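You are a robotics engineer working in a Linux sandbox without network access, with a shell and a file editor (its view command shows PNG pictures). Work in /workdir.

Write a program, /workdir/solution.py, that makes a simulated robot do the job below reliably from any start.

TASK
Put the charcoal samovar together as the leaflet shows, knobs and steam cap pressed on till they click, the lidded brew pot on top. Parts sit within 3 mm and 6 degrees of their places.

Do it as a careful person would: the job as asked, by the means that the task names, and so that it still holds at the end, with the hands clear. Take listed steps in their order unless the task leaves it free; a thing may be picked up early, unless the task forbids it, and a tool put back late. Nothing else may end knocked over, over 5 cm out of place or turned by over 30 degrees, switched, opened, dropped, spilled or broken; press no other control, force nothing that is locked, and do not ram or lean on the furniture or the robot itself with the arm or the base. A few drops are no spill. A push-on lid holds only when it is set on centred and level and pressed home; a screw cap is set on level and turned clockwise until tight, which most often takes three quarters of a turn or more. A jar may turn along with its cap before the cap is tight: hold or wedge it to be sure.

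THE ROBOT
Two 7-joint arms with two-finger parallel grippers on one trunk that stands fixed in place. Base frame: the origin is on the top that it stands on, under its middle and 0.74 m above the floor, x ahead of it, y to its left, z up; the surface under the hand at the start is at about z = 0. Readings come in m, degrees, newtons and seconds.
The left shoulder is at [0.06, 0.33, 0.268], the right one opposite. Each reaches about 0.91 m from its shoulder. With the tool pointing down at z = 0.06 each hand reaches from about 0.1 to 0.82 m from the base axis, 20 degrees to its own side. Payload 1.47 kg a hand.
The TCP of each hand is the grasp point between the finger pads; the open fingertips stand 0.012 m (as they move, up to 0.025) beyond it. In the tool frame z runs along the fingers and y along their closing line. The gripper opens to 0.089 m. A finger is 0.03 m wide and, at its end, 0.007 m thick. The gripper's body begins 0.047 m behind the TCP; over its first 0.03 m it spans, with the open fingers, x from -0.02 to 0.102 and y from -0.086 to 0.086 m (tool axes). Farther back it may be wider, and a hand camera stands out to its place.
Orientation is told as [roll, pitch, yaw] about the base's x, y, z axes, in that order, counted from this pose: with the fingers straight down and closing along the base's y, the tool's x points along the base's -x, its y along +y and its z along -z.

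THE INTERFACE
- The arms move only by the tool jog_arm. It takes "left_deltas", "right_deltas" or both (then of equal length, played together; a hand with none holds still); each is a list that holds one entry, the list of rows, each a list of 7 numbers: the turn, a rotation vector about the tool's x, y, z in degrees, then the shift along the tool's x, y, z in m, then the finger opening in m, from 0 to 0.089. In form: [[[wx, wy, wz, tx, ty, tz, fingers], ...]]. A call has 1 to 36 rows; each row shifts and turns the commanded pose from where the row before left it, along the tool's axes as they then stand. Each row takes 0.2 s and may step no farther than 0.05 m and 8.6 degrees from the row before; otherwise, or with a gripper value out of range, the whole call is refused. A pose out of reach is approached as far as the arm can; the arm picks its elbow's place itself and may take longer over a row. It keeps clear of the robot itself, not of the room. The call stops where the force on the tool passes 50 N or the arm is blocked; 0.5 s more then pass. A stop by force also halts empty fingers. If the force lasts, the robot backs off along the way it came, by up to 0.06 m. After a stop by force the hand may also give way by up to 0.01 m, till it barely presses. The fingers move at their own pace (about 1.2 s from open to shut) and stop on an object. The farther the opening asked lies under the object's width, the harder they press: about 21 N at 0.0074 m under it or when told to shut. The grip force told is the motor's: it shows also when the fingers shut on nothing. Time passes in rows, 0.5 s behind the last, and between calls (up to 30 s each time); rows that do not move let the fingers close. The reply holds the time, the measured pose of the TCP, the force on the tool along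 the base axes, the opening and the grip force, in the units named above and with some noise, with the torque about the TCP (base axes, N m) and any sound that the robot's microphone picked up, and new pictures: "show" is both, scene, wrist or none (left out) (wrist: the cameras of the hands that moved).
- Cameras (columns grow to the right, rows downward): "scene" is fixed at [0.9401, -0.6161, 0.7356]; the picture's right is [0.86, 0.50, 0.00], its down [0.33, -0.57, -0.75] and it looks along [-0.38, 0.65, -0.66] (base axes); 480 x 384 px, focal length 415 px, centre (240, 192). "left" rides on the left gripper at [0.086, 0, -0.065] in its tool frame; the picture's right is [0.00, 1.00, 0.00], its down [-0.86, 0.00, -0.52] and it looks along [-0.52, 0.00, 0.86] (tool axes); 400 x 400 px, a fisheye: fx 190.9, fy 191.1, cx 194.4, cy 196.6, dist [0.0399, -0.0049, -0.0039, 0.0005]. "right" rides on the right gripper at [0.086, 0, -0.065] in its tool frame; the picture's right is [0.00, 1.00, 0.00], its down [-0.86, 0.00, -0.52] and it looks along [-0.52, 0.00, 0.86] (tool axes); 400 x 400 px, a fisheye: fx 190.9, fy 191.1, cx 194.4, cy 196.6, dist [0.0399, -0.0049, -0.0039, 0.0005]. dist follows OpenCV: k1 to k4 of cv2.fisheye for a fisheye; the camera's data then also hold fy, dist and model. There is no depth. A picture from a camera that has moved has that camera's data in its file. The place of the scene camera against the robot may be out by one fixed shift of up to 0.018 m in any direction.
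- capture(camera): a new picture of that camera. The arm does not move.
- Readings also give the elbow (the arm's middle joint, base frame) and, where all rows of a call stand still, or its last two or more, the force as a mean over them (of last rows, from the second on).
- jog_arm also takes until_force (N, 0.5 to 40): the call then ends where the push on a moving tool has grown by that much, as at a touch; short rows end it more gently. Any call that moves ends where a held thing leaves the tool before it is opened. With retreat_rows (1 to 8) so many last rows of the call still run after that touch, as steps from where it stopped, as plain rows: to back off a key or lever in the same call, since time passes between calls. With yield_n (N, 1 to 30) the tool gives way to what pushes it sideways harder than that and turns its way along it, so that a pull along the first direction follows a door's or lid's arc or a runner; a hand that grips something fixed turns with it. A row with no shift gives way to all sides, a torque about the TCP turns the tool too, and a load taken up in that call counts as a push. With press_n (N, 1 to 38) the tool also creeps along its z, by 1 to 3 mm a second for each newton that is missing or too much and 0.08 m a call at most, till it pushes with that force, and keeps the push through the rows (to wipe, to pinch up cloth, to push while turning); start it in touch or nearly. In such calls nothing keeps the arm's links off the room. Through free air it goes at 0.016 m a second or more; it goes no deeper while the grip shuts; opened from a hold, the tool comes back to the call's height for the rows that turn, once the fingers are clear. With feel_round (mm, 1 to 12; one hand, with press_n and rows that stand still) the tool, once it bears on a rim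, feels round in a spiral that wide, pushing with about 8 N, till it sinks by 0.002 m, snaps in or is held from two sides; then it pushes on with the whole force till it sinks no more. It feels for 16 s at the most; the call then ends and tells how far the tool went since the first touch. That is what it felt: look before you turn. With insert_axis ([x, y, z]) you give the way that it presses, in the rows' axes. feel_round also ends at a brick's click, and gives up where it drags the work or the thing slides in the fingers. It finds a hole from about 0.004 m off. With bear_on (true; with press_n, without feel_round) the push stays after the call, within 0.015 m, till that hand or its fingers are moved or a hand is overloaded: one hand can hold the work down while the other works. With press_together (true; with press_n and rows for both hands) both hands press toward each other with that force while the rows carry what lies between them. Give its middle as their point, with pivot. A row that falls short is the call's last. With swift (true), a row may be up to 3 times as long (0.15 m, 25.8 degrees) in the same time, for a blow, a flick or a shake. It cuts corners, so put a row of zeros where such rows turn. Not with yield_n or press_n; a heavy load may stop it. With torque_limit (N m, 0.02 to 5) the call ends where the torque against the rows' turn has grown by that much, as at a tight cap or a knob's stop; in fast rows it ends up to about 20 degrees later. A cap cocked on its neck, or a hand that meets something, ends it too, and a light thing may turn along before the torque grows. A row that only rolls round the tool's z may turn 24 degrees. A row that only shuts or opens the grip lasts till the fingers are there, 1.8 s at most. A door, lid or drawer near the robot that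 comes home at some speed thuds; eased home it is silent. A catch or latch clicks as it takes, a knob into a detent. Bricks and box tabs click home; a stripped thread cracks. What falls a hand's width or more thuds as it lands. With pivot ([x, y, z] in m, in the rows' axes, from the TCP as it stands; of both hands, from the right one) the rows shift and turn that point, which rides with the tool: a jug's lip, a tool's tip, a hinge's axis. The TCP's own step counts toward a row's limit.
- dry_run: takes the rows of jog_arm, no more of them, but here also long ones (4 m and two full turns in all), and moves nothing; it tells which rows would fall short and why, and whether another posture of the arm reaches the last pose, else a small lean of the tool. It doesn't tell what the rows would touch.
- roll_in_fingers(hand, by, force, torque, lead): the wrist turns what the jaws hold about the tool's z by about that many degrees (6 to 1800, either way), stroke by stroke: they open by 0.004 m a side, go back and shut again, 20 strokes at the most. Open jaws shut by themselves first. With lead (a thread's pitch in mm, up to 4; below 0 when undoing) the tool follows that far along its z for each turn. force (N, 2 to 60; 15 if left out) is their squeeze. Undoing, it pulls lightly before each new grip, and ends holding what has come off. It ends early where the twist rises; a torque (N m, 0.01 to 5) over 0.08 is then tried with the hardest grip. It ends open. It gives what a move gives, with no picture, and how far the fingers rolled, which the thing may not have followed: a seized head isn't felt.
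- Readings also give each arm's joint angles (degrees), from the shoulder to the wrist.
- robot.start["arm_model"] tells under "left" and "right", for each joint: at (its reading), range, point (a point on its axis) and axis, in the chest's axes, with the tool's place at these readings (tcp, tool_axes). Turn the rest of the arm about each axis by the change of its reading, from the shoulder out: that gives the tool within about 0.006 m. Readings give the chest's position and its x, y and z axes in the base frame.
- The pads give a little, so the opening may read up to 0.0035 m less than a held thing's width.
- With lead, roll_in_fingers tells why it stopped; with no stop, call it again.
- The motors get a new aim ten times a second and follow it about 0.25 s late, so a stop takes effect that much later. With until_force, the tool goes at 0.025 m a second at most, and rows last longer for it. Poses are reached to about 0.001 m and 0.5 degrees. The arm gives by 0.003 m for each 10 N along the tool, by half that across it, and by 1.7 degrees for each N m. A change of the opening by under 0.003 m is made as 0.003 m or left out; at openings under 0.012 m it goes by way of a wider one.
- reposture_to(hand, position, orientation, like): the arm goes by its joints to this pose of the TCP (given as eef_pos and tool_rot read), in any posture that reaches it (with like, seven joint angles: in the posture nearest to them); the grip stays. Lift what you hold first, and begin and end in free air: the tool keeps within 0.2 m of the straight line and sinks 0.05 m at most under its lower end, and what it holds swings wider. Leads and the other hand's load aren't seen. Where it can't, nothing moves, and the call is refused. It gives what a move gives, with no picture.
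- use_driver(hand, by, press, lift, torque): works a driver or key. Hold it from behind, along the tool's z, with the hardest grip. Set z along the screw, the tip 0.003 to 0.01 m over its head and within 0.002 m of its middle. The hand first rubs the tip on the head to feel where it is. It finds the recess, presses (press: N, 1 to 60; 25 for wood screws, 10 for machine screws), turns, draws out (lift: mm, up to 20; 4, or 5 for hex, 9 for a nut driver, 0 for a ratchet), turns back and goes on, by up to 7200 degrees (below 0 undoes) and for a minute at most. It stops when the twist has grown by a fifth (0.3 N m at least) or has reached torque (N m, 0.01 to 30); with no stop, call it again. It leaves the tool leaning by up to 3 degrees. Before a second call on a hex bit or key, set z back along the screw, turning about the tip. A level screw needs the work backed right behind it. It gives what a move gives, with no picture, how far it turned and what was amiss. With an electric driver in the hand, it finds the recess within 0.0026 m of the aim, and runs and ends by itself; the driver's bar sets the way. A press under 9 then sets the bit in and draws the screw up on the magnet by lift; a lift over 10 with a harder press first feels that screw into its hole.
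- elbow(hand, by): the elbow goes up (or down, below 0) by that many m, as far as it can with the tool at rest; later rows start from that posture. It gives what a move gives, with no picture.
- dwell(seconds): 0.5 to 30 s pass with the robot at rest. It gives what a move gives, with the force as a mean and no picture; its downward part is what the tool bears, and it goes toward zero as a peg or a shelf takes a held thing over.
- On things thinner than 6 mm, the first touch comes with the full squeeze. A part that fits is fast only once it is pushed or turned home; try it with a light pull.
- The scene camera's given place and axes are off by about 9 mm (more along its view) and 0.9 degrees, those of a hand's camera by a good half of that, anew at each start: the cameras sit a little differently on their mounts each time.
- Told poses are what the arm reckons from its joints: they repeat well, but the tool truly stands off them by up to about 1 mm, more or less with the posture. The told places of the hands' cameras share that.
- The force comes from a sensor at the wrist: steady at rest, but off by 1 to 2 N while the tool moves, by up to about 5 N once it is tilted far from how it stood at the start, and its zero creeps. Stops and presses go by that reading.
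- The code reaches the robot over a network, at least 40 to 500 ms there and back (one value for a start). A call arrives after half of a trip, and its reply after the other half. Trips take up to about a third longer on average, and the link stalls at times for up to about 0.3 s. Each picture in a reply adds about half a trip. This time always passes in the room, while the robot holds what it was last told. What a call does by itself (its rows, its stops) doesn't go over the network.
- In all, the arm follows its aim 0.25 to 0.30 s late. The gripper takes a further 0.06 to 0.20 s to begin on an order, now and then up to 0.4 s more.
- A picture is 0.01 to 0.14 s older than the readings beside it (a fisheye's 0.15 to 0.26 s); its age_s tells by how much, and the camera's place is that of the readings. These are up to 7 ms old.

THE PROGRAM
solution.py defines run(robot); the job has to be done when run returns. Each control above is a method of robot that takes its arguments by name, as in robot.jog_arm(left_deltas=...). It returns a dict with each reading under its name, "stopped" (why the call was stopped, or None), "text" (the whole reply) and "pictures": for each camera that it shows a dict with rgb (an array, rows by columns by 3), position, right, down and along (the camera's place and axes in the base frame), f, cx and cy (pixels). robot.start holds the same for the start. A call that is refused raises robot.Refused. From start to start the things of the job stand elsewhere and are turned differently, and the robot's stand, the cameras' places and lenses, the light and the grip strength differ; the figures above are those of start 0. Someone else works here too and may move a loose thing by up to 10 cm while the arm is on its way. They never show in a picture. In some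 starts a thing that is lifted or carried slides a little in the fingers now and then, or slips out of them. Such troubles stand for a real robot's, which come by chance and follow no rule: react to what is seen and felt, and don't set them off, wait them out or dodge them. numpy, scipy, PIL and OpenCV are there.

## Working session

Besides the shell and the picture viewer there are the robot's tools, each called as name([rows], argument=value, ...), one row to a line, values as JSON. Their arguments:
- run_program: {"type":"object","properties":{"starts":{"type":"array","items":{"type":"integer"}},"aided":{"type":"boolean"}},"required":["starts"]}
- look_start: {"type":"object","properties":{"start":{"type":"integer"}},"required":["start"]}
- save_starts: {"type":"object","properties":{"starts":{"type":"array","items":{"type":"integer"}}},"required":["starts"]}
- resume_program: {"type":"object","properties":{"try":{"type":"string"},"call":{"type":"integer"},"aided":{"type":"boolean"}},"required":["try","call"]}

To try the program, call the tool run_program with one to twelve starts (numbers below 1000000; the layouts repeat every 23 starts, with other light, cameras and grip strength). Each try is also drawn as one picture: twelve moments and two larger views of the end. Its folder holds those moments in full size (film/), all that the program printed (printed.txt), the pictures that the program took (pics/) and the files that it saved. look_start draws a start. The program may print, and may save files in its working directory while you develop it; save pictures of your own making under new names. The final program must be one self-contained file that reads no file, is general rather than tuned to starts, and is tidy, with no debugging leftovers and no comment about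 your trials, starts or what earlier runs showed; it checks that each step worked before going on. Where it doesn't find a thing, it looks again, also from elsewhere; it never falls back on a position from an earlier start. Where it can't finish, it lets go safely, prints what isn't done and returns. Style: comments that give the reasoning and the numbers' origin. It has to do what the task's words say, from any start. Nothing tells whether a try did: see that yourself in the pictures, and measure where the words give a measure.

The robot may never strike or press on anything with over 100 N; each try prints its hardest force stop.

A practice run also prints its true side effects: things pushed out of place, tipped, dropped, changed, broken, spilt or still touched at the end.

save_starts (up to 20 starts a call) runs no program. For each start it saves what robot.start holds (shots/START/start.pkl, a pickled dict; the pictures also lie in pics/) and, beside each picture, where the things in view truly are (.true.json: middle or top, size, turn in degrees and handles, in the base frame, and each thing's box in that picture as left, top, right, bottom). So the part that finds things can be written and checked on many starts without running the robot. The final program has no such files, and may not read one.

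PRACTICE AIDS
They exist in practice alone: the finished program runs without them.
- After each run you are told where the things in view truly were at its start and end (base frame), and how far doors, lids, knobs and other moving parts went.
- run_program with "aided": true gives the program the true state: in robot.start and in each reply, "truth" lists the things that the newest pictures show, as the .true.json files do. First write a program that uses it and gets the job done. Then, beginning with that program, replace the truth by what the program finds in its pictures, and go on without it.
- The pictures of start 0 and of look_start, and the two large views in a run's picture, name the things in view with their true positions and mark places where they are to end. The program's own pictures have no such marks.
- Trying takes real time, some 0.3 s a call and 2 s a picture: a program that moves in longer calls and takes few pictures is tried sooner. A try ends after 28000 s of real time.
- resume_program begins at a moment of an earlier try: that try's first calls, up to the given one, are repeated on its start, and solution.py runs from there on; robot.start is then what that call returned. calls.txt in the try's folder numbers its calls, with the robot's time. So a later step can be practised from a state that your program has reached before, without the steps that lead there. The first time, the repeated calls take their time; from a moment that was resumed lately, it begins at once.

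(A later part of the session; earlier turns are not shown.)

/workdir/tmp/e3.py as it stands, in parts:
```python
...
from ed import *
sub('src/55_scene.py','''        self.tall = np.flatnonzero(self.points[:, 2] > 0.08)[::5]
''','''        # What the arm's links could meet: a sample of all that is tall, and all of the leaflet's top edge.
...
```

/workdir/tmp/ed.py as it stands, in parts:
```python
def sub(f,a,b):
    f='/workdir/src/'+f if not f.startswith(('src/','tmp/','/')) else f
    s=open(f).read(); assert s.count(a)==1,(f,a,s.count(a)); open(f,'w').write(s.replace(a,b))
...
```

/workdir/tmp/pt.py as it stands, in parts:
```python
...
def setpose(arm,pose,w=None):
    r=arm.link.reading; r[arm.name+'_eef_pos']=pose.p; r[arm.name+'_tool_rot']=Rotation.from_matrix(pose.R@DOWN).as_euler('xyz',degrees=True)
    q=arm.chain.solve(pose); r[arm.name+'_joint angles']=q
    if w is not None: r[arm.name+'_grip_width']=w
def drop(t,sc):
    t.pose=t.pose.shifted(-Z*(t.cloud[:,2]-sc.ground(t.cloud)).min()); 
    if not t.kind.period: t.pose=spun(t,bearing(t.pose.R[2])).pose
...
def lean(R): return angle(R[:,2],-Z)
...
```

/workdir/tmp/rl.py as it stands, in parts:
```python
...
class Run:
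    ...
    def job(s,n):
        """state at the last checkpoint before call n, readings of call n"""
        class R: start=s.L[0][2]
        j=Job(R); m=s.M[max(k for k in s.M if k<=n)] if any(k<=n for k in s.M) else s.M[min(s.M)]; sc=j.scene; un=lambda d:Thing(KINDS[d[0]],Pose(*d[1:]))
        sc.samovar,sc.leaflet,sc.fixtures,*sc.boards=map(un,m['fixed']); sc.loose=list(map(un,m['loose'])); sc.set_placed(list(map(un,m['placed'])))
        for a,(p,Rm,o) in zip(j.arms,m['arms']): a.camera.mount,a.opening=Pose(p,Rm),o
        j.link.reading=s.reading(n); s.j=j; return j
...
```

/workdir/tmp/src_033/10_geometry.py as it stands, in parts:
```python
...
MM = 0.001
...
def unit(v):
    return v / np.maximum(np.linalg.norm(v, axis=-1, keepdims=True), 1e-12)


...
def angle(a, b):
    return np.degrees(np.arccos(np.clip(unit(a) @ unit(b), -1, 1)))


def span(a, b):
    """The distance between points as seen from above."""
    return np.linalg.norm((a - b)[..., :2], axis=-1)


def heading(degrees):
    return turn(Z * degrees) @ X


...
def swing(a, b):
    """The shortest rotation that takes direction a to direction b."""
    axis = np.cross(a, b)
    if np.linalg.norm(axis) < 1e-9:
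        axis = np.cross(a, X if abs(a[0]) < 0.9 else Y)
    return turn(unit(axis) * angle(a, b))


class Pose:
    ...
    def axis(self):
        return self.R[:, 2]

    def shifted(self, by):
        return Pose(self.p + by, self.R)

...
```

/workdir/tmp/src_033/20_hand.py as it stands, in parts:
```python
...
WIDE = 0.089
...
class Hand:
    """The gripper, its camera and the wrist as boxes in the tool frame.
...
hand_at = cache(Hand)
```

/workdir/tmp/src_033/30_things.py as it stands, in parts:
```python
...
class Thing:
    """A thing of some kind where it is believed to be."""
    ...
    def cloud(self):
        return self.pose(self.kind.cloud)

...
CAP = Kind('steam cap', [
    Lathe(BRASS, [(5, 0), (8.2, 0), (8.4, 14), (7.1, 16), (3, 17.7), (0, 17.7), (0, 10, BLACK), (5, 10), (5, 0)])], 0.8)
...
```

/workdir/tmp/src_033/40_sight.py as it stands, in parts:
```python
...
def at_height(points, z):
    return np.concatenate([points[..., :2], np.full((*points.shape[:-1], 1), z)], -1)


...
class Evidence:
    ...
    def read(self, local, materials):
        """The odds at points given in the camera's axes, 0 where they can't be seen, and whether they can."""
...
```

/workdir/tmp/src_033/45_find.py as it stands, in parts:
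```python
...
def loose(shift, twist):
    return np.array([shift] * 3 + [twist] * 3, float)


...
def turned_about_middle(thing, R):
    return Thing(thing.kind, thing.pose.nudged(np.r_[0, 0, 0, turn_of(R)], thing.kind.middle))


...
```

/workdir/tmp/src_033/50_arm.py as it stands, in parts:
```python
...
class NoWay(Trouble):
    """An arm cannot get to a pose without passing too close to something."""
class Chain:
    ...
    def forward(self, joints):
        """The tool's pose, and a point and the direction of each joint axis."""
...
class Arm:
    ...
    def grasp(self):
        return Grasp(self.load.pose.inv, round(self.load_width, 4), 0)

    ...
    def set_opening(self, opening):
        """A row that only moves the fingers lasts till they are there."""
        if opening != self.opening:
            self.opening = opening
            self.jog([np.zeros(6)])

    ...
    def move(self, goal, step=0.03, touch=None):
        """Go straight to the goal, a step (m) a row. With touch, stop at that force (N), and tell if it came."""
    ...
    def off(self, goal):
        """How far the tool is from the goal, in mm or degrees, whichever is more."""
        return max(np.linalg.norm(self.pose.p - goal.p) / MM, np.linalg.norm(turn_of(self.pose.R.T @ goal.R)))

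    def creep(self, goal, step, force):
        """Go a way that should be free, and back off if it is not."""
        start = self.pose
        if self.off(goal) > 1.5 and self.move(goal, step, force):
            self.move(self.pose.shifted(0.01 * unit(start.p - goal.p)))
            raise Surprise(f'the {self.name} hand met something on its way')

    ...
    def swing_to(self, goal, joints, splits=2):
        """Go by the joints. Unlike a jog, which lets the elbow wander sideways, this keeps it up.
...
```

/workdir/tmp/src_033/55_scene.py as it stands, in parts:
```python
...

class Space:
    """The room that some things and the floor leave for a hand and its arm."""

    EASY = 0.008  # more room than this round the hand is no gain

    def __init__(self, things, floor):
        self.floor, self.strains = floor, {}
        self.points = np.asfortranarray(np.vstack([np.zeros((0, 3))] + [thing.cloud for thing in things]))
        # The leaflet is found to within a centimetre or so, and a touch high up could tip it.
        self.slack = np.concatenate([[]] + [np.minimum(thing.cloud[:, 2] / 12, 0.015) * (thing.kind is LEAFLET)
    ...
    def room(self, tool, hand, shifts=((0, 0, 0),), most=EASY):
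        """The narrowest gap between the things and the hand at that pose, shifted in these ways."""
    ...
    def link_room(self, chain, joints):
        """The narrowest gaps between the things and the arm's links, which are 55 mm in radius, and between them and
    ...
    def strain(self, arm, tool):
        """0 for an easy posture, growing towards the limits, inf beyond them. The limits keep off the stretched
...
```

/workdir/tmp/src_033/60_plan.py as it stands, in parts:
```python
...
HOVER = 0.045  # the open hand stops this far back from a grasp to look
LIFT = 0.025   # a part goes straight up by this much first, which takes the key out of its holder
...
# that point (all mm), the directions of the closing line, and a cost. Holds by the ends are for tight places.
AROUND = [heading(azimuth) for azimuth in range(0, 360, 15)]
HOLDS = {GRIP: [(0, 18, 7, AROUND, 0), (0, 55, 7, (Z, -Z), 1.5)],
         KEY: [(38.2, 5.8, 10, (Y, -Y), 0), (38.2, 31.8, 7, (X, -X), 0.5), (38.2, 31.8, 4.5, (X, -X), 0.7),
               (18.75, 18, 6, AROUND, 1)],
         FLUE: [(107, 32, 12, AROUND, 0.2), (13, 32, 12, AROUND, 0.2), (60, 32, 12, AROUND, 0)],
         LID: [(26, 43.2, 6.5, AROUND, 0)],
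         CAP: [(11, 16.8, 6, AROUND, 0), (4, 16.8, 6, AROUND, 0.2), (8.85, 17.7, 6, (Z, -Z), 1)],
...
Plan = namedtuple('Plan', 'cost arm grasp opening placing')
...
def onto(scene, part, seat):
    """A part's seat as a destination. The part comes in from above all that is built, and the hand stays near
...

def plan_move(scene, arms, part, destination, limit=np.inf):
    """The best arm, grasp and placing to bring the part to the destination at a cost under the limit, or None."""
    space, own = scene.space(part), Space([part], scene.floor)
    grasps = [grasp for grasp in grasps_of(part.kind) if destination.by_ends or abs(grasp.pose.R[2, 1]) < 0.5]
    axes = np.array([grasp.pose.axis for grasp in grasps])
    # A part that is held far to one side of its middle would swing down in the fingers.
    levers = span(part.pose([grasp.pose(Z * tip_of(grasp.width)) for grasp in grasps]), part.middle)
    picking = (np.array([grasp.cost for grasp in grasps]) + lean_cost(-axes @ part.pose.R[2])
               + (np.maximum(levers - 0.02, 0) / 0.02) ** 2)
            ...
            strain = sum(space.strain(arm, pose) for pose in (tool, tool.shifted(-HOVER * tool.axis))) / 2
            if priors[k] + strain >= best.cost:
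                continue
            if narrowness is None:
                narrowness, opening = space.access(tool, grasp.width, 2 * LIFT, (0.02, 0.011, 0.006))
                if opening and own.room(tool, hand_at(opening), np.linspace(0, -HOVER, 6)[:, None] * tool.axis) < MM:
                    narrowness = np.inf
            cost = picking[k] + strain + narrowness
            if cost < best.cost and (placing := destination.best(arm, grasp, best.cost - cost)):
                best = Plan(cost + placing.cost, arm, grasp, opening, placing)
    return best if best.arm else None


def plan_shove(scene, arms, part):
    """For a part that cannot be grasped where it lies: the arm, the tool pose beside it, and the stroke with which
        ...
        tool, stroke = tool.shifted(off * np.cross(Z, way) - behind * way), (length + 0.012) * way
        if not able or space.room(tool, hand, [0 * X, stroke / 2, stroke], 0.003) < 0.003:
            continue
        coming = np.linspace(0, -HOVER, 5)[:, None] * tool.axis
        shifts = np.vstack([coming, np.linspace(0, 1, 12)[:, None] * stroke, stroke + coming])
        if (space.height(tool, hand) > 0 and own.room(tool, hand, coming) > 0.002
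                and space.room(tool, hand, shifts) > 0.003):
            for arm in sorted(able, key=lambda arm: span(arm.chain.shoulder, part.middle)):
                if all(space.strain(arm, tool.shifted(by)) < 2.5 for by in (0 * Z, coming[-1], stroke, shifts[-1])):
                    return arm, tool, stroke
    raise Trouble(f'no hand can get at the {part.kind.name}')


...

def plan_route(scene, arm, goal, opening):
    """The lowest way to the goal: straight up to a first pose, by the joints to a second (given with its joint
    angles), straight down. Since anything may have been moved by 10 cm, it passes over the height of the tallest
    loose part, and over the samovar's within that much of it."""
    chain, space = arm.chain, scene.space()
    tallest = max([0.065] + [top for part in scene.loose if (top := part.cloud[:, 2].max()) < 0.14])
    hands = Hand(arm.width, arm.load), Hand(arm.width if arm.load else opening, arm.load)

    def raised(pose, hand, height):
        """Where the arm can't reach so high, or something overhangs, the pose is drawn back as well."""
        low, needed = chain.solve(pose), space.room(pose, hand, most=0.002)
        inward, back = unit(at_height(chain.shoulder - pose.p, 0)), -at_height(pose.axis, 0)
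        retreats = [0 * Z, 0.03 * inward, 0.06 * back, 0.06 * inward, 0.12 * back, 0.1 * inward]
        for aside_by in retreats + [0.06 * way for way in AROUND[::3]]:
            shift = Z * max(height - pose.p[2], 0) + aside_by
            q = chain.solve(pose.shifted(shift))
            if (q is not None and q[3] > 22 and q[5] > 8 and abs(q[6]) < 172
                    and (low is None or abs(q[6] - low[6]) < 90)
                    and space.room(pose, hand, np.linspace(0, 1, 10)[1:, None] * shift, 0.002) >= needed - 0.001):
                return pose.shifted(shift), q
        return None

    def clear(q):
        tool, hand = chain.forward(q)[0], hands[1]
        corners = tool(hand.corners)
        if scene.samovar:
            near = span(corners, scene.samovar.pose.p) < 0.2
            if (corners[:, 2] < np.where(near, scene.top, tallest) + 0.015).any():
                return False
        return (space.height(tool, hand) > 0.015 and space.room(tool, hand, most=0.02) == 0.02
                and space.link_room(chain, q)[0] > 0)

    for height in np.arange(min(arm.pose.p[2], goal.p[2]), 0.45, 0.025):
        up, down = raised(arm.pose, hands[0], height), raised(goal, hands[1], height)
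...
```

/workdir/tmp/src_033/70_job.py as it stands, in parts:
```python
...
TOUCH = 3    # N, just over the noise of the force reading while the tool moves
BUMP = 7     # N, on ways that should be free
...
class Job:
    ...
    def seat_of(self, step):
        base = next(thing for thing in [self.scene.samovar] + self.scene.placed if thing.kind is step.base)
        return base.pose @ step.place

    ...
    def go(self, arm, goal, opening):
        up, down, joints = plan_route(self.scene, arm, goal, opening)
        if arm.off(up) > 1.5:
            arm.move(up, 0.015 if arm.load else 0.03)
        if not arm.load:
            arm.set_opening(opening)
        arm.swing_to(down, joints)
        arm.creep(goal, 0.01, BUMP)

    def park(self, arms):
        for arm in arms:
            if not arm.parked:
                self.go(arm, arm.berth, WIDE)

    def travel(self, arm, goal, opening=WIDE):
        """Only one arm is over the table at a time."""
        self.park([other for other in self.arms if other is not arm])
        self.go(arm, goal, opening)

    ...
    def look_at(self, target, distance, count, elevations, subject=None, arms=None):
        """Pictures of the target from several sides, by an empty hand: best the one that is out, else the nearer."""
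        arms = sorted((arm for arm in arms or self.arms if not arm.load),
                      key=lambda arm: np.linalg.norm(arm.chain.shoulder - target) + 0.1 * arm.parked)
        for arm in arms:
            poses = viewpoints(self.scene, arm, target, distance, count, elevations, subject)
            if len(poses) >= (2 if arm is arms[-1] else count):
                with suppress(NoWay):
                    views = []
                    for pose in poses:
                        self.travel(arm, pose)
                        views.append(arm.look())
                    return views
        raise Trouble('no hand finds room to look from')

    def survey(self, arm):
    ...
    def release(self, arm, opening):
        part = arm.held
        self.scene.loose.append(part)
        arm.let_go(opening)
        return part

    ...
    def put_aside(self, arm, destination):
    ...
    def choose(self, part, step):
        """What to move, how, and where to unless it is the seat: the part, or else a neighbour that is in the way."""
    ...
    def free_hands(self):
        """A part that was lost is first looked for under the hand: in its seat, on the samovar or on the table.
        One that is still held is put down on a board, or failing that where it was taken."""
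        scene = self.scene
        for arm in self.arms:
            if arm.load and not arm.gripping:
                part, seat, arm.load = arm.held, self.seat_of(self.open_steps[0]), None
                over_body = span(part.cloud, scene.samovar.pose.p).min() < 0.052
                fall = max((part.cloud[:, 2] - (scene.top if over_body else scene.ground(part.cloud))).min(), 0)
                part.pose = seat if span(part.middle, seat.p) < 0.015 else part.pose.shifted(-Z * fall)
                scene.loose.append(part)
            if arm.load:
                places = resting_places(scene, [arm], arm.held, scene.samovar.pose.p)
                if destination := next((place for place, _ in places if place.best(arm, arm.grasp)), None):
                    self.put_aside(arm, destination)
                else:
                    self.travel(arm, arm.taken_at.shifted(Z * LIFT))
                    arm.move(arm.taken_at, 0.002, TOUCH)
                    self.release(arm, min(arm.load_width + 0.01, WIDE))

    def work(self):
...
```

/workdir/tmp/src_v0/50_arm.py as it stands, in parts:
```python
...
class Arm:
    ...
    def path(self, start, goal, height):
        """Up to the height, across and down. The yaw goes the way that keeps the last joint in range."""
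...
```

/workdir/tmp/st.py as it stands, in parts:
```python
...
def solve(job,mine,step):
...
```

```bash
cd /workdir && cat tmp/st.py; echo ------; cat tmp/nf.py; echo ------; cat tmp/pt.py; echo ------; cat tmp/harness.py; ls runs | tail -8
```

```text
"""stress test of the planner: one part fallen somewhere"""
from pt import *
from scipy.spatial import ConvexHull
COM={KEY:.0276,LID:.012,CROWN:.019,POT:.029,POT_LID:.009,KNOB:.011,CAP:.009}
def rest(kind,rng):
    P=kind.cloud[ConvexHull(kind.cloud).vertices]-Z*COM.get(kind,kind.middle[2]); u=unit(rng.normal(size=3))
    for s in [.25]*15+[.08]*30+[.02]*30+[.004]*30:
        U=unit(u+s*rng.normal(size=(30,3))); U[0]=u; u=U[(-U@P.T).max(1).argmin()]
    return turn(Z*rng.uniform(0,360))@swing(u,Z)
def case(st,k,seed):
    rng=np.random.default_rng(seed); sc=scene_of(st,rng); link=FakeLink(st)
    job=Job.__new__(Job); job.link=link; job.scene=sc; job.arms=[Arm(link,n) for n in('left','right')]
    for a in job.arms: setpose(a,a.berth)
    for step in STEPS[:k+1]:
        part=next((p for p in sc.loose if p.kind is step.kind),None)
        if part: sc.loose.remove(part); home=part.middle
        else: part=Thing(step.kind,Pose()); home=sc.samovar.pose.p
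        if step is not STEPS[k]: part.pose=job.seat_of(step); sc.set_placed(sc.placed+[part])
    kind=part.kind; tree=KDTree(np.vstack([t.cloud for t in sc.things()]))
    while True:
        R=rest(kind,rng); c=home+(sc.samovar.pose.p-home)*rng.uniform(0,1)+rng.normal(size=3)*.05
        part.pose=Pose(at_height(c,.1)-R@kind.middle,R); drop(part,sc)
        g=sc.ground(part.cloud)
        if .33<part.middle[0]<.725 and abs(part.middle[1])<.5 and g.min()==g.max() and tree.query(part.cloud)[0].min()>.001: break
    sc.loose.append(part); return job,part,step
def solve(job,mine,step):
    sc=job.scene; out=[]; job.locate=lambda kind,near:min((p for p in sc.loose if p.kind is kind),key=lambda p:np.linalg.norm(p.middle-near))
    for k in range(6):
        job.detours=k
        part,plan,dest=job.choose(mine,step)
        if not plan:
            t=time.time()
            try: arm,tool,stroke=plan_shove(sc,job.arms,part)
            except Trouble: return False,out+['STUCK[%.0fs]'%(time.time()-t)]
            out.append(f'S>{arm.name[0]}{np.linalg.norm(stroke)*1e3:.0f}/{lean(tool.R):.0f}[{time.time()-t:.0f}s]'); part.pose=part.pose.shifted(stroke-.012*unit(stroke)); continue
        pick=part.pose@plan.grasp.pose; put=plan.placing.pose@plan.grasp.pose
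        out.append(f"{'N>' if part is not mine else 'R>' if dest else ''}{plan.arm.name[0]}{plan.cost:.1f}/w{plan.grasp.width*1e3:.0f}/{lean(pick.R):.0f}/{lean(put.R):.0f}/t{angle(plan.placing.pose.axis,Z):.0f}")
        if not dest: return True,out
        part.pose=plan.placing.pose; tl=angle(part.pose.axis,Z)
        if tl<30 or(tl>150 and part.kind.reversible): part.pose=turned_about_middle(part,swing(part.pose.axis,Z*np.sign(part.pose.axis[2]))).pose
        elif tl>105: part.pose=turned_about_middle(part,swing(part.pose.axis,unit(at_height(part.pose.axis,-0.12 if part.kind is CAP else 0.1)))).pose
        drop(part,sc)
    return False,out+['LOOP']
if __name__=='__main__':
    for k in map(int,sys.argv[1].split(',')):
        for seed in range(int(sys.argv[2]),int(sys.argv[3])):
            st=(seed*7+k)%23; job,part,step=case(st,k,seed); t0=time.time(); sc=job.scene
            d=f"{k} {seed} L{st} {part.kind.name} at {(part.middle*1e3).round()} sam {span(part.middle,sc.samovar.pose.p)*1e3:.0f} tilt {angle(part.pose.axis,Z):.0f}"
            ok,out=solve(job,part,step); print('OK  ' if ok else 'FAIL',d,' '.join(out),'%.0fs'%(time.time()-t0),flush=True)
------
"""stress test: a part lies close to the samovar's foot"""
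from st import *
def near_case(st,k,seed):
    job,part,step=case(st,k,seed); sc=job.scene; rng=np.random.default_rng(seed+1000); kind=part.kind
    tree=KDTree(np.vstack([t.cloud for t in sc.things(part)]))
    while True:
        R=rest(kind,rng); c=sc.samovar.pose.p+heading(rng.uniform(0,360))*rng.uniform(.05,.115)
        part.pose=Pose(at_height(c,.1)-R@kind.middle,R); drop(part,sc); g=sc.ground(part.cloud); loc=sc.samovar.pose.inv(part.cloud)
        if part.middle[0]<.725 and g.min()==g.max() and tree.query(part.cloud)[0].min()>.0015 and not (abs(loc[:,:2]).max(1)<.0474).any(): return job,part,step
if __name__=='__main__':
    for k,seed in ([map(int,a.split(':')) for a in sys.argv[1:]] if ':' in sys.argv[1] else product(map(int,sys.argv[1].split(',')),range(int(sys.argv[2]),int(sys.argv[3])))):
        if 1:
            st=(seed*7+k)%23; job,part,step=near_case(st,k,seed); t0=time.time(); sc=job.scene; o=part.middle-sc.samovar.pose.p
            d=f"{k} {seed} L{st} {part.kind.name} sam x {sc.samovar.pose.p[0]:.2f} r {span(o,0)*1e3:.0f} az {bearing(o):.0f} local {(sc.samovar.pose.inv(part.middle)[:2]*1e3).round()} tilt {angle(part.pose.axis,Z):.0f}"
            ok,out=solve(job,part,step); print('OK  ' if ok else 'FAIL',d,' '.join(out),'%.0fs'%(time.time()-t0),flush=True)
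------
"""offline planner test"""
from dd import *
import time,json,types
class FakeLink:
    def __init__(s,st): s.reading=pickle.load(open(f'shots/{st}/start.pkl','rb'))
def setpose(arm,pose,w=None):
    r=arm.link.reading; r[arm.name+'_eef_pos']=pose.p; r[arm.name+'_tool_rot']=Rotation.from_matrix(pose.R@DOWN).as_euler('xyz',degrees=True)
    q=arm.chain.solve(pose); r[arm.name+'_joint angles']=q
    if w is not None: r[arm.name+'_grip_width']=w
def drop(t,sc):
    t.pose=t.pose.shifted(-Z*(t.cloud[:,2]-sc.ground(t.cloud)).min()); 
    if not t.kind.period: t.pose=spun(t,bearing(t.pose.R[2])).pose
F=pickle.load(open('tmp/found.pkl','rb')); 
def scene_of(st,rng):
    T={}
    for c in ['scene','left','right']:
        for t in json.load(open(f'shots/{st}/pics/000_{c}.true.json'))['things']: T.setdefault(t['name'],{})[tuple(t['centre'])]=t
    T={n:list(v.values()) for n,v in T.items()}; sc=Scene(); sc.samovar=Thing(SAMOVAR,tpose(T['charcoal samovar'][0])); sc.leaflet=Thing(LEAFLET,tpose(T['samovar leaflet'][0]))
    y=sc.samovar.pose.p[1]
    pb=tpose(T['polishing board'][0]) if 'polishing board' in T else Pose([.54,y-.28,0],turn(Z*90))
    db=tpose(T['drying board'][0]) if 'drying board' in T else Pose([.54,pb.p[1]+.55,0],turn(Z*90))
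    if st in F and st not in(1,15):
        for n,p,R in F[st]:
            if n=='polishing board': pb=Pose(p,R)
            if n=='drying board': db=Pose(p,R)
    sc.boards=[Thing(BOARD,pb),Thing(BOARD,db)]; sc.fixtures=Thing(FIXTURES,pb)
    for n,L in T.items():
        k=KIND[n]
        if k in(SAMOVAR,LEAFLET,BOARD): continue
        for u in L:
            t=Thing(k,tpose(u))
            if u['tilt']>3 and k is not GRIP:
                R=turn((heading(rng.uniform(0,360)) if k is not KEY else t.pose.R[:,0]*rng.choice([-1,1]))*u['tilt'])@t.pose.R; t.pose=Pose(u['centre']-R@k.middle,R); drop(t,sc)
            else: drop(t,sc)
            sc.loose.append(t)
    return sc
def lean(R): return angle(R[:,2],-Z)
def play(st,seed=0,mod=None,sc=None):
    rng=np.random.default_rng(seed*100+st); sc=sc or scene_of(st,rng); link=FakeLink(st); out=[]; ok=True
    job=Job.__new__(Job); job.link=link; job.scene=sc; job.detours=0; arms=job.arms=[Arm(link,n) for n in('left','right')]
    for a in arms: setpose(a,a.berth)
    if mod: mod(sc,rng)
    def go(arm,goal,op):
        try: plan_route(sc,arm,goal,op)
        except Trouble:
            out.append('NOROUTE'); pickle.dump(([(t.kind.name,t.pose) for t in sc.things()],len(sc.placed),arm.name,arm.pose,arm.width,arm.load and (arm.load.kind.name,arm.load.pose),goal,op),open(f'tmp/noroute{st}.pkl','wb'))
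        setpose(arm,goal,None if arm.load else op)
    job.go=go
    for a in arms: a.look=lambda:None
    def locate(kind,near):
        part=min((p for p in sc.loose if p.kind is kind),key=lambda p:np.linalg.norm(p.middle-near))
        V=job.look_at(part.middle,.13+kind.radius,3,(58,45,72),part)
        if len(V)<3: out.append(f'V{len(V)}')
        return part
    job.locate=locate
    for step in STEPS:
        t0=time.time()
        for k in range(6):
            job.detours=k; mine=part=locate(step.kind,job.seat_of(step).p)
            part,plan,dest=job.choose(part,step)
            if not plan: out.append(f'{part.kind.name} STUCK t{angle(part.pose.axis,Z):.0f}'); ok=False; break
            how=('N>' if part is not mine else 'R>') if dest else ''; rise=(dest or onto(sc,part,job.seat_of(step))).rise
            pick=part.pose@plan.grasp.pose; put=plan.placing.pose@plan.grasp.pose; arm=plan.arm
            out.append(f"{how}{part.kind.name[-4:]}:{arm.name[0]}{plan.cost:.1f}/{lean(pick.R):.0f}/{lean(put.R):.0f}"+(f"/t{angle(plan.placing.pose.axis,Z):.0f}" if how else '')+('E' if abs(plan.grasp.pose.R[2,1])>.9 else ''))
            job.travel(arm,pick.shifted(-HOVER*pick.axis),plan.opening); sc.loose.remove(part); arm.load=Thing(part.kind,plan.grasp.pose.inv); setpose(arm,pick.shifted(Z*LIFT),plan.grasp.width)
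            job.travel(arm,put.shifted(Z*rise)); arm.load=None; setpose(arm,put.shifted(-HOVER*put.axis),plan.placing.opening)
            part.pose=plan.placing.pose; sc.loose.append(part)
            if not dest: break
            tl=angle(part.pose.axis,Z)
            if tl<30 or(tl>150 and part.kind.reversible): part.pose=turned_about_middle(part,swing(part.pose.axis,Z*np.sign(part.pose.axis[2]))).pose
            elif tl>100: part.pose=turned_about_middle(part,swing(part.pose.axis,unit(at_height(part.pose.axis,-0.12 if part.kind is CAP else 0.1)))).pose
            drop(part,sc)
        else: out.append('LOOP'); ok=False
        part=mine; part.pose=job.seat_of(step)
        if step.kind in(CAP,KNOB):
            arm,tool=plan_press(sc,arms,part); job.travel(arm,tool.shifted(Z*.02),0); out.append(f'P{lean(tool.R):.0f}')
        else:
            V=job.look_at(part.middle,.13+part.kind.radius,2,(45,58,35),part)
        sc.loose.remove(part); sc.set_placed(sc.placed+[part])
        if time.time()-t0>12: out.append(f'[{time.time()-t0:.0f}s]')
    job.park(arms)
    print(st,'OK' if ok else 'FAIL',sc.samovar.pose.p[:2],' '.join(out),flush=True)
if __name__=='__main__':
    for st in map(int,sys.argv[1:]): play(st)
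------


# ================================================================ development harness (not part of the final program)
import pickle as _pickle, time as _time, traceback as _tb
np.set_printoptions(precision=1, suppress=True, linewidth=200)
_KIND = {'ring lid': LID, 'samovar crown': CROWN, 'brew pot lid': POT_LID, 'little brew pot': POT, 'wooden grip': GRIP,
         'copper flue': FLUE, 'steam cap': CAP, 'black lid knob': KNOB, 'tap key': KEY, 'charcoal samovar': SAMOVAR,
         'samovar leaflet': LEAFLET, 'polishing board': BOARD, 'drying board': BOARD}


_real = {}
_RESUME = None
_DROP = None   # step -> how far before the seat the part is let fall, to practise the recovery
_UNTIL = 99
_ALL = list(STEPS)
_tries = Counter()


class _Spy:
    def __init__(s, robot):
        s.r, s.Refused, s.log, s.truth, s.n, s.pics = robot, robot.Refused, [], [], 0, 0
        s.start = robot.start
        s.log.append(('start', {}, s.slim(robot.start)))
        s.t = 0

    def slim(s, r):
        r = dict(r)
        if r.get('pictures'):
            r['pictures'] = {k: {**p, 'rgb': cv2.imencode('.png', p['rgb'])[1]} for k, p in r['pictures'].items()}
        return r

    def __getattr__(s, name):
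        def call(**a):
            s.n += 1
            t0 = _time.time()
            try:
                r = getattr(s.r, name)(**a)
                _real.setdefault(name, np.zeros(3))[:] += 1, _time.time() - t0, (r.get('t') or s.t) - s.t
            except s.Refused as e:
                s.log.append((name, a, str(e)))
                raise
            s.log.append((name, a, s.slim(r)))
            s.t = r.get('t') or s.t
            if name == 'capture':
                s.truth = r.get('truth') or []
                s.pics += 1
            if r.get('heard'):
                _say('HEARD', r['heard'])
            return r
        return call


def _say(*a):
    print(f'[{_spy.n:4d} {_spy.t:5.0f}s]', *a)


def _vs(thing):
    """belief minus truth"""
    kind = thing.kind
    us = [u for u in _spy.truth if _KIND.get(u['name']) is kind]
    if not us:
        return 'truth?'
    mid = thing.pose([0, -0.0284, 0.075]) if kind is SAMOVAR else thing.middle
    u = min(us, key=lambda u: np.linalg.norm(u['centre'] - mid))
    txt = f"d{(mid - u['centre']) * 1e3}"
    if kind is GRIP:
        return txt + f" yaw{(bearing(thing.pose.axis) - u['yaw']) % 180 - 90:.1f} tilt {90 - angle(thing.pose.axis, Z):.1f}"
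    tl = angle(thing.pose.axis, Z)
    if tl > 0.1 or u['tilt']:
        txt += f" tilt {tl:.1f}/{u['tilt']}"
    if kind.period:
        txt += f" yaw{(bearing(thing.pose.R[:, 0]) - u['yaw'] + kind.period / 2) % kind.period - kind.period / 2:.1f}"
    return txt


def _wrap(owner, name, after):
    get = (lambda: globals()[name]) if owner is None else (lambda: getattr(owner, name))
    f = get()
    static = owner is not None and isinstance(owner.__dict__[name], staticmethod)

    def g(*a, **k):
        r = f(*a, **k)
        try:
            after(r, *a, **k)
        except Exception as e:
            print('harness', name, repr(e))
        return r
    if owner is None:
        globals()[name] = g
    else:
        setattr(owner, name, staticmethod(g) if static else g)


_lean = lambda R: round(angle(R[:, 2], -Z))
_last = {}
_wrap(Job, 'bears_out', lambda r, s, v, o: _last.update(b=[np.round(support(t, v, h), 2).tolist() for t, h in ((s, o), (Thing(FITTINGS, s.pose), o + [s]))]))
_wrap(Job, 'calibrate', lambda r, j, arm: _say('calibrated', arm.name, arm.camera.mount.p * 1e3, turn_of(arm.camera.mount.R), _last['b'], _vs(j.scene.samovar)))
_wrap(Job, 'take_bearings', lambda r, j: [_say('  ', t.kind.name, t.middle * 1e3, 'tilt', round(angle(t.pose.axis, Z)), 'yaw', round(bearing(t.pose.R[:, 0]))) for t in j.scene.things()])
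_wrap(None, 'examine', lambda r, g, v, o, gr: _say('examine', g.kind.name, r[0].middle * 1e3, 'merit %.2f' % r[1], _vs(r[0])))
_wrap(Job, 'seek', lambda r, j, *a: _say('SOUGHT', r.kind.name, r.middle * 1e3))
_wrap(Job, 'refind_samovar', lambda r, j: _say('REFOUND', j.scene.samovar.pose.p * 1e3, _last['b'], _vs(j.scene.samovar)))
_wrap(Job, 'choose', lambda r, j, *a: _say('NO PLAN') if not r[1] else _say('plan', r[0].kind.name, 'ASIDE tilt %d' % angle(r[1].placing.pose.axis, Z) if r[2] else 'seat', r[1].arm.name, 'cost %.1f' % r[1].cost, 'lean', _lean((r[0].pose @ r[1].grasp.pose).R), _lean((r[1].placing.pose @ r[1].grasp.pose).R), 'w', r[1].grasp.width * 1e3, 'open', round(r[1].opening * 1e3), round(r[1].placing.opening * 1e3), 'gcost %.2f' % r[1].grasp.cost))
_wrap(None, 'plan_shove', lambda r, s, a, p: _say('SHOVE', p.kind.name, r[0].name, 'lean', _lean(r[1].R), r[2] * 1e3))
_wrap(Job, 'take', lambda r, j, p, pl: _say('  taken', 'w %.1f' % (pl.arm.width * 1e3), 'grip', pl.arm.read('gripper_force'), 'hover', _vs(p)))
_wrap(None, 'find_load', lambda r, h, v, o, l: _say('  load' if l else '  rest', 'share %.2f' % r[1], 'moved', (r[0].middle - h.middle) @ v.tool.R * 1e3, turn_of(r[0].pose.R @ h.pose.R.T) @ v.tool.R, _vs(r[0])))
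_wrap(Job, 'track_samovar', lambda r, j, v, o: _say('  track', r, _last['b'], _vs(j.scene.samovar)))
_wrap(Arm, 'move', lambda r, a, g, step=0.03, touch=None: r and _say('    touch', touch, 'short by', (a.pose.p - g.p) * 1e3, 'F', a.read('ft_force')))
_wrap(Job, 'sits', lambda r, j, p, s: difference(p, j.seat_of(s))[0] < 0.02 and _say('  sits', r, j.scene.samovar.pose.R.T @ (p.middle - j.seat_of(s)(p.kind.middle)) * 1e3, 'deg %.1f' % difference(p, j.seat_of(s))[1], _vs(p)))
_wrap(Job, 'advance', lambda r, j, s: s in j.done and _say('DONE', s.kind.name, 'cpu %.0f' % _time.process_time()))
_wrap(Job, 'check_over', lambda r, j: _say('CHECKED'))
_wrap(Job, 'review', lambda r, j: [_say('   REVIEW', t.kind.name, t.middle * 1e3, 'tilt', round(angle(t.pose.axis, Z))) for t in j.scene.loose])
_wrap(Job, 'put_aside', lambda r, j, a, d: _say('  put aside', j.scene.loose[-1].middle * 1e3, 'tilt', round(angle(j.scene.loose[-1].pose.axis, Z))))
_wrap(Arm, 'press_down', lambda r, a, f: [_say('     press', np.array(x[a.name + '_eef_pos']) * 1e3, np.array(x[a.name + '_ft_force']), x['stopped'] or '') for x in (l[2] for l in _spy.log[_last['p']:])])
_wrap(Arm, 'move', lambda r, *a, **k: _last.update(p=len(_spy.log) - 1))
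_KINDS = {k.name: k for k in (*_KIND.values(), FIXTURES)}
_pack = lambda t: (t.kind.name, t.pose.p, t.pose.R)
_unpack = lambda d: Thing(_KINDS[d[0]], Pose(*d[1:]))
_marks = {}
_advance, _bearings = Job.advance, Job.take_bearings


def _adv(j, step):
    s = j.scene
    _marks[_spy.n] = dict(fixed=[_pack(t) for t in (s.samovar, s.leaflet, s.fixtures, *s.boards)], loose=[_pack(t) for t in s.loose], placed=[_pack(t) for t in s.placed],
                          arms=[(a.camera.mount.p, a.camera.mount.R, a.opening) for a in j.arms], surveys=j.surveys, done=[_ALL.index(d) for d in j.done], shaken=j.shaken)
    _say('-- step', _ALL.index(step), step.kind.name)
    _tries[step] += 1
    if _ALL.index(step) > _UNTIL:
        raise RuntimeError('enough')
    if _DROP is not None and _tries[step] > 12:
        _say('SKIPPED', step.kind.name, [(u['centre'], u['tilt']) for u in _spy.truth if _KIND.get(u['name']) is step.kind])
        if step.kind in (FLUE, LID, CROWN, POT):
            raise RuntimeError('enough')
        STEPS.remove(step)
        j.doubts = 0
        return
    return _advance(j, step)


def _restore(j):
    m, s = _pickle.load(open(_RESUME[0], 'rb'))[_RESUME[1]], j.scene
    s.samovar, s.leaflet, s.fixtures, *s.boards = map(_unpack, m['fixed'])
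    s.loose = list(map(_unpack, m['loose']))
    s.set_placed(list(map(_unpack, m['placed'])))
    j.done, j.shaken = {_ALL[k]: p for k, p in zip(m.get('done', range(11)), s.placed)}, m.get('shaken', False)
    j.surveys, _spy.n = m['surveys'], _RESUME[1]
    for a, (p, R, o) in zip(j.arms, m['arms']):
        a.camera.mount, a.opening = Pose(p, R), o


_line_up = Job.line_up


def _lu(j, arm, step):
    if _DROP and (back := _DROP.pop(_ALL.index(step), None)) is not None:
        dest = onto(j.scene, arm.load, j.seat_of(step))
        tool, _ = j.aim(arm, dest)
        j.travel(arm, tool.shifted(Z * dest.rise + back * unit(at_height(arm.pose.p - tool.p, 0))))
        arm.set_opening(min(arm.width + 0.012, WIDE))
        arm.link.call('dwell', seconds=1.5)
        arm.set_opening(0)
        arm.look()
        _say('DROPPED', step.kind.name, 'from', j.scene.samovar.pose.inv(arm.held.middle) * 1e3, 'to',
             [(j.scene.samovar.pose.inv(u['centre']) * 1e3, u['tilt']) for u in _spy.truth if _KIND.get(u['name']) is step.kind])
        raise Trouble('dropped for practice')
    return _line_up(j, arm, step)


Job.line_up = _lu
Job.advance = _adv
Job.take_bearings = lambda j: _restore(j) if _RESUME else _bearings(j)
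_run = run


def run(robot):
    global _spy
    _spy = _Spy(robot)
    try:
        _run(_spy)
    except Exception:
        print(_tb.format_exc())
    finally:
        _say('END', _real, 'pictures', _spy.pics, 'cpu %.0f' % _time.process_time())
        if type(robot).__name__ != 'Replay':
            _pickle.dump(_spy.log, open('log.pkl', 'wb'))
            _pickle.dump(_marks, open('marks.pkl', 'wb'))
032_start89
032_start91
033_start101
033_start92
033_start93
033_start94
033_start95
033_start96
```

```bash
cd /workdir && cat > tmp/e1.py <<'EOF'
import sys
sys.path.insert(0,'tmp')
from ed import *
f='src/60_plan.py'
s=open(f).read()
i=s.index('def plan_route(')
s=s[:i]+'''def plan_route(scene, arm, goal, opening):
    """The lowest way to the goal: the poses by which the hand rises, those by which it comes down, and the joint
    angles at the first of these, to which it swings. Since anything may have been moved by 10 cm, it passes over the
    height of the tallest loose part, and over the samovar's within that much of it."""
    chain, space = arm.chain, scene.space()
    tallest = max([0.065] + [top for part in scene.loose if (top := part.cloud[:, 2].max()) < 0.14])
    leaving, hand = Hand(arm.width, arm.load), Hand(arm.width if arm.load else opening, arm.load)

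    def clear(q):
        tool = chain.forward(q)[0]
        corners = tool(hand.corners)
        if scene.samovar:
            near = span(corners, scene.samovar.pose.p) < 0.2
            if (corners[:, 2] < np.where(near, scene.top, tallest) + 0.015).any():
                return False
        return (space.height(tool, hand) > 0.015 and space.room(tool, hand, most=0.02) == 0.02
                and space.link_room(chain, q)[0] > 0)

    for height in np.arange(min(arm.pose.p[2], goal.p[2]), 0.45, 0.025):
        up = space.way_up(arm, arm.pose, leaving, height)
        if down := up and space.way_up(arm, goal, hand, height):
            turns = abs(down.joints - up.joints)
            if all(map(clear, np.linspace(up.joints, down.joints, int(turns[:6].max() / 2 + turns[6] / 15) + 2))):
                return up.poses, down.poses[::-1] + [goal], down.joints
    raise NoWay(f'the {arm.name} arm finds no free way')
'''
open(f,'w').write(s)
sub(f,'''AROUND = [heading(azimuth) for azimuth in range(0, 360, 15)]
''','')
sub(f,'''def plan_move(scene''','''def trapped(scene, space, arm, tool, hand):
    """Whether a hand at that pose beside the samovar has no way up to where it can pass over it."""
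    return (span(tool.p, scene.samovar.pose.p) < 0.22
            and not space.way_up(arm, tool, hand, tool.p[2] + scene.top + 0.02 - tool(hand.corners)[:, 2].min()))


def plan_move(scene''')
sub(f,'''            if cost < best.cost and (placing := destination.best(arm, grasp, best.cost - cost)):
                best = Plan(cost + placing.cost, arm, grasp, opening, placing)
''','''            if cost < best.cost and (placing := destination.best(arm, grasp, best.cost - cost)):
                loaded = Hand(grasp.width, Thing(part.kind, grasp.pose.inv))
                if not (trapped(scene, space, arm, tool.shifted(Z * LIFT), loaded)
                        or trapped(scene, space, arm, tool.shifted(-HOVER * tool.axis), hand_at(opening))):
                    best = Plan(cost + placing.cost, arm, grasp, opening, placing)
''')
sub(f,'''                if all(space.strain(arm, tool.shifted(by)) < 2.5 for by in (0 * Z, coming[-1], stroke, shifts[-1])):
                    return arm, tool, stroke
''','''                ends = tool.shifted(coming[-1]), tool.shifted(shifts[-1])
                if (all(space.strain(arm, pose) < 2.5 for pose in (tool, tool.shifted(stroke), *ends))
                        and not any(trapped(scene, space, arm, pose, hand) for pose in ends)):
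                    return arm, tool, stroke
''')
f='src/55_scene.py'
sub(f,'''class Space:
''','''AROUND = [heading(azimuth) for azimuth in range(0, 360, 15)]
Way = namedtuple('Way', 'poses joints')  # joints: the angles at the last pose


class Space:
''')
s=open(f).read()
s+='''
    def way_up(self, arm, pose, hand, height):
        """How the hand can rise from that pose to that height, or None. Where the arm can't reach so high, the hand
        is drawn back as it rises; where something overhangs, before it rises."""
        low, needed = arm.chain.solve(pose), self.room(pose, hand, most=0.002) - MM
        inward, back = unit(at_height(arm.chain.shoulder - pose.p, 0)), -at_height(pose.axis, 0)
        retreats = [0.03 * inward, 0.06 * back, 0.06 * inward, 0.12 * back, 0.1 * inward]
        retreats += [0.06 * way for way in AROUND[::3]]
        far = [length * way for length in (0.11, 0.16) for way in AROUND[::2]]
        rise = Z * max(height - pose.p[2], 0)

        def reached(shift):
            q = arm.chain.solve(pose.shifted(shift))
            return (q is not None and q[3] > 22 and q[5] > 8 and abs(q[6]) < 172
                    and (low is None or abs(q[6] - low[6]) < 90))

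        def free(start, end):
            return self.room(pose, hand, np.linspace(start, end, 13)[1:], 0.002) >= needed

        for retreat in [0 * Z] + retreats:
            if reached(rise + retreat) and free(0 * Z, rise + retreat):
                return Way([pose.shifted(rise + retreat)], arm.chain.solve(pose.shifted(rise + retreat)))
        for retreat in retreats + far if pose.p[2] < 0.12 else []:
            corner, top = pose.shifted(retreat), pose.shifted(rise + retreat)
            if (self.height(corner, hand) > 0.003 and self.strain(arm, corner) < np.inf and reached(rise + retreat)
                    and free(0 * Z, retreat) and free(retreat, rise + retreat)):
                return Way([corner, top], arm.chain.solve(top))
        return None
'''
open(f,'w').write(s)
f='src/70_job.py'
sub(f,'''        up, down, joints = plan_route(self.scene, arm, goal, opening)
        if arm.off(up) > 1.5:
            arm.move(up, 0.015 if arm.load else 0.03)
        if not arm.load:
            arm.set_opening(opening)
        arm.swing_to(down, joints)
        arm.creep(goal, 0.01, BUMP)
''','''        (*out, up), (over, *down), joints = plan_route(self.scene, arm, goal, opening)
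        for pose in out:
            arm.creep(pose, 0.01, BUMP)
        if arm.off(up) > 1.5:
            arm.move(up, 0.015 if arm.load else 0.03)
        if not arm.load:
            arm.set_opening(opening)
        arm.swing_to(over, joints)
        for pose in down:
            arm.creep(pose, 0.01, BUMP)
''')
sub(f,'''                    self.put_aside(arm, destination)
                else:
                    self.travel(arm, arm.taken_at.shifted(Z * LIFT))
                    arm.move(arm.taken_at, 0.002, TOUCH)
                    self.release(arm, min(arm.load_width + 0.01, WIDE))
''','''                    with suppress(NoWay):
                        self.put_aside(arm, destination)
            if arm.load:
                if arm.off(lifted := arm.taken_at.shifted(Z * LIFT)) > 5:
                    self.travel(arm, lifted)
                arm.move(arm.taken_at, 0.002, TOUCH)
                self.release(arm, min(arm.load_width + 0.01, WIDE))
''')
# the stress tests follow the routes too
f='tmp/st.py'
s=open(f).read()
a=s.index('def solve('); b=s.index("if __name__")
s=s[:a]+'''def solve(job,mine,step):
    sc=job.scene; out=[]; job.locate=lambda kind,near:min((p for p in sc.loose if p.kind is kind),key=lambda p:np.linalg.norm(p.middle-near))
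    def go(arm,goal,op):
        try:
            u,d,_=plan_route(sc,arm,goal,op)
            if len(u)>1: out.append('(out2)')
            if len(d)>2: out.append('(in2)')
        except Trouble: out.append('NOROUTE'+('L' if arm.load else 'E'))
        setpose(arm,goal,None if arm.load else op)
    job.go=go
    for k in range(6):
        job.detours=k
        part,plan,dest=job.choose(mine,step)
        if not plan:
            t=time.time()
            try: arm,tool,stroke=plan_shove(sc,job.arms,part)
            except Trouble: return False,out+['STUCK[%.0fs]'%(time.time()-t)]
            out.append(f'S>{arm.name[0]}{np.linalg.norm(stroke)*1e3:.0f}/{lean(tool.R):.0f}[{time.time()-t:.0f}s]')
            job.travel(arm,tool.shifted(-HOVER*tool.axis),0); part.pose=part.pose.shifted(stroke-.012*unit(stroke)); setpose(arm,tool.shifted(stroke-HOVER*tool.axis),0); job.park(job.arms); continue
        pick=part.pose@plan.grasp.pose; put=plan.placing.pose@plan.grasp.pose; arm=plan.arm
        out.append(f"{'N>' if part is not mine else 'R>' if dest else ''}{plan.arm.name[0]}{plan.cost:.1f}/w{plan.grasp.width*1e3:.0f}/{lean(pick.R):.0f}/{lean(put.R):.0f}/t{angle(plan.placing.pose.axis,Z):.0f}")
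        rise=dest.rise+.01 if dest else onto(sc,part,job.seat_of(step)).rise
        job.travel(arm,pick.shifted(-HOVER*pick.axis),plan.opening); sc.loose.remove(part); arm.load=Thing(part.kind,plan.grasp.pose.inv); setpose(arm,pick.shifted(Z*LIFT),plan.grasp.width)
        job.travel(arm,put.shifted(Z*rise)); arm.load=None; setpose(arm,put.shifted(-HOVER*put.axis),plan.placing.opening); sc.loose.append(part)
        part.pose=plan.placing.pose; tl=angle(part.pose.axis,Z); job.park(job.arms)
        if not dest: return not any('NOROUTE' in o for o in out),out
        if tl<30 or(tl>150 and part.kind.reversible): part.pose=turned_about_middle(part,swing(part.pose.axis,Z*np.sign(part.pose.axis[2]))).pose
        elif tl>105: part.pose=turned_about_middle(part,swing(part.pose.axis,unit(at_height(part.pose.axis,-0.12 if part.kind is CAP else 0.1)))).pose
        drop(part,sc)
    return False,out+['LOOP']
'''+s[b:]
open(f,'w').write(s)
EOF
python3 tmp/e1.py && ./build.sh && cat tmp/rl.py | head -40; cat runs/033_start95/printed.txt | head -8; ls runs/033_start95; (timeout 500 ./py tmp/nf.py 3 0 8 > tmp/nfa.txt 2>&1 &  timeout 500 ./py tmp/nf.py 3 8 16 > tmp/nfb.txt 2>&1; wait; cat tmp/nfa.txt tmp/nfb.txt)
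```

```text
"""a logged run: views, scene at a checkpoint"""
from dd import *
import sol
KINDS={k.name:k for k in (*KIND.values(),FIXTURES)}
class Run:
    def __init__(s,run):
        s.dir=glob.glob(f'/workdir/runs/{run}*')[0]; s.L=pickle.load(open(s.dir+'/log.pkl','rb')); s.M=pickle.load(open(s.dir+'/marks.pkl','rb'))
        import re; m=re.findall(r"^_RESUME = \(.*, (\d+)\)",open(s.dir+'/solution.py').read(),re.M)
        if m: s.L=[s.L[0]]*int(m[-1])+s.L
    def reading(s,n):
        while isinstance(s.L[n][2],str) or s.L[n][0]=='capture': n-=1
        return s.L[n][2]
    def job(s,n):
        """state at the last checkpoint before call n, readings of call n"""
        class R: start=s.L[0][2]
        j=Job(R); m=s.M[max(k for k in s.M if k<=n)] if any(k<=n for k in s.M) else s.M[min(s.M)]; sc=j.scene; un=lambda d:Thing(KINDS[d[0]],Pose(*d[1:]))
        sc.samovar,sc.leaflet,sc.fixtures,*sc.boards=map(un,m['fixed']); sc.loose=list(map(un,m['loose'])); sc.set_placed(list(map(un,m['placed'])))
        for a,(p,Rm,o) in zip(j.arms,m['arms']): a.camera.mount,a.opening=Pose(p,Rm),o
        j.link.reading=s.reading(n); s.j=j; return j
    def view(s,n):
        h=s.L[n][1]['camera']; p=dict(s.L[n][2]['pictures'][h]); p['rgb']=cv2.imdecode(p['rgb'],1); l=s.reading(n)
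        return View(p,next(a for a in s.j.arms if a.name==h).camera,tool_of(l,h),l[h+'_grip_width'])
    def views(s,n,count):
        return [s.view(k) for k in [k for k in range(n+1) if s.L[k][0]=='capture'][-count:]]
    def truth(s,n,kind):
        return [u for u in s.L[n][2].get('truth',[]) if KIND.get(u['name']) is kind]
def whole(v,things,n=600):
    im=cv2.resize(v.rgb,(n,n),interpolation=cv2.INTER_CUBIC)
    for t in things: dots(im,(outline(t,v,[o for o in things if o is not t])[1]+.5)*n/400-.5)
    return im
Trying again: the flue slipped out of the fingers.
Trying again: the right arm finds no free way.
Trying again: the right arm finds no free way.
Trying again: the right arm finds no free way.
Trying again: the right arm finds no free way.
Trying again: the right arm finds no free way.
Trying again: the right arm finds no free way.
Trying again: the right arm finds no free way.
calls.txt
film
film.png
pics
printed.txt
solution.py
FAIL 3 0 L3 flue sam x 0.61 r 88 az 28 local [-38. -79.] tilt 90 STUCK[7s] 14s
OK   3 1 L10 flue sam x 0.51 r 104 az 177 local [-102.  -21.] tilt 90 R>l3.2/w32/40/50/t180 (out2) l0.2/w32/0/0/t180 8s
OK   3 2 L17 flue sam x 0.49 r 112 az 98 local [  -8. -112.] tilt 90 R>l3.3/w32/33/60/t0 l0.2/w32/0/0/t0 20s
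OK   3 3 L1 flue sam x 0.60 r 112 az -33 local [ -3. 112.] tilt 90 R>r1.6/w32/40/50/t0 r0.2/w32/0/0/t0 4s
OK   3 4 L8 flue sam x 0.62 r 114 az -158 local [  49. -103.] tilt 90 R>r2.4/w32/30/60/t0 r0.3/w32/0/0/t0 7s
OK   3 5 L15 flue sam x 0.63 r 107 az -33 local [103. -27.] tilt 90 R>r2.4/w32/50/40/t0 r0.3/w32/0/0/t0 6s
FAIL 3 6 L22 flue sam x 0.47 r 93 az 96 local [-93.   1.] tilt 90 R>r3.9/w32/30/60/t180 NOROUTEL l0.2/w32/0/0/t180 12s
OK   3 7 L6 flue sam x 0.57 r 98 az -153 local [-55. -81.] tilt 90 R>r2.7/w32/40/50/t180 (out2) r0.2/w32/0/0/t180 10s
OK   3 8 L13 flue sam x 0.65 r 113 az -79 local [  26. -110.] tilt 90 R>r1.9/w32/18/10/t90 R>r2.5/w32/30/60/t180 r0.3/w32/10/10/t180 10s
OK   3 9 L20 flue sam x 0.55 r 79 az 101 local [-79.  -7.] tilt 90 R>r3.3/w32/42/50/t180 (out2) l0.2/w32/0/0/t180 7s
OK   3 10 L4 flue sam x 0.56 r 109 az -16 local [ -37. -102.] tilt 90 R>r4.4/w32/40/50/t0 (in2) r0.2/w32/0/0/t0 9s
OK   3 11 L11 flue sam x 0.50 r 105 az 67 local [ 96. -40.] tilt 90 R>l4.6/w32/33/60/t0 l0.2/w32/0/0/t0 13s
OK   3 12 L18 flue sam x 0.56 r 91 az -138 local [ 12. -90.] tilt 90 R>r3.2/w32/30/60/t0 r0.2/w32/0/0/t0 7s
OK   3 13 L2 flue sam x 0.58 r 107 az -19 local [-107.   -5.] tilt 90 R>r5.3/w32/18/10/t90 (out2) R>r1.9/w32/30/60/t0 r0.2/w32/0/0/t0 12s
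OK   3 14 L9 flue sam x 0.61 r 106 az -127 local [ 93. -50.] tilt 90 R>r3.1/w32/33/60/t0 (out2) r0.2/w32/0/0/t0 8s
OK   3 15 L16 flue sam x 0.57 r 90 az -70 local [88. 17.] tilt 90 R>r4.6/w32/33/60/t0 (out2) r0.2/w32/0/0/t0 11s
```

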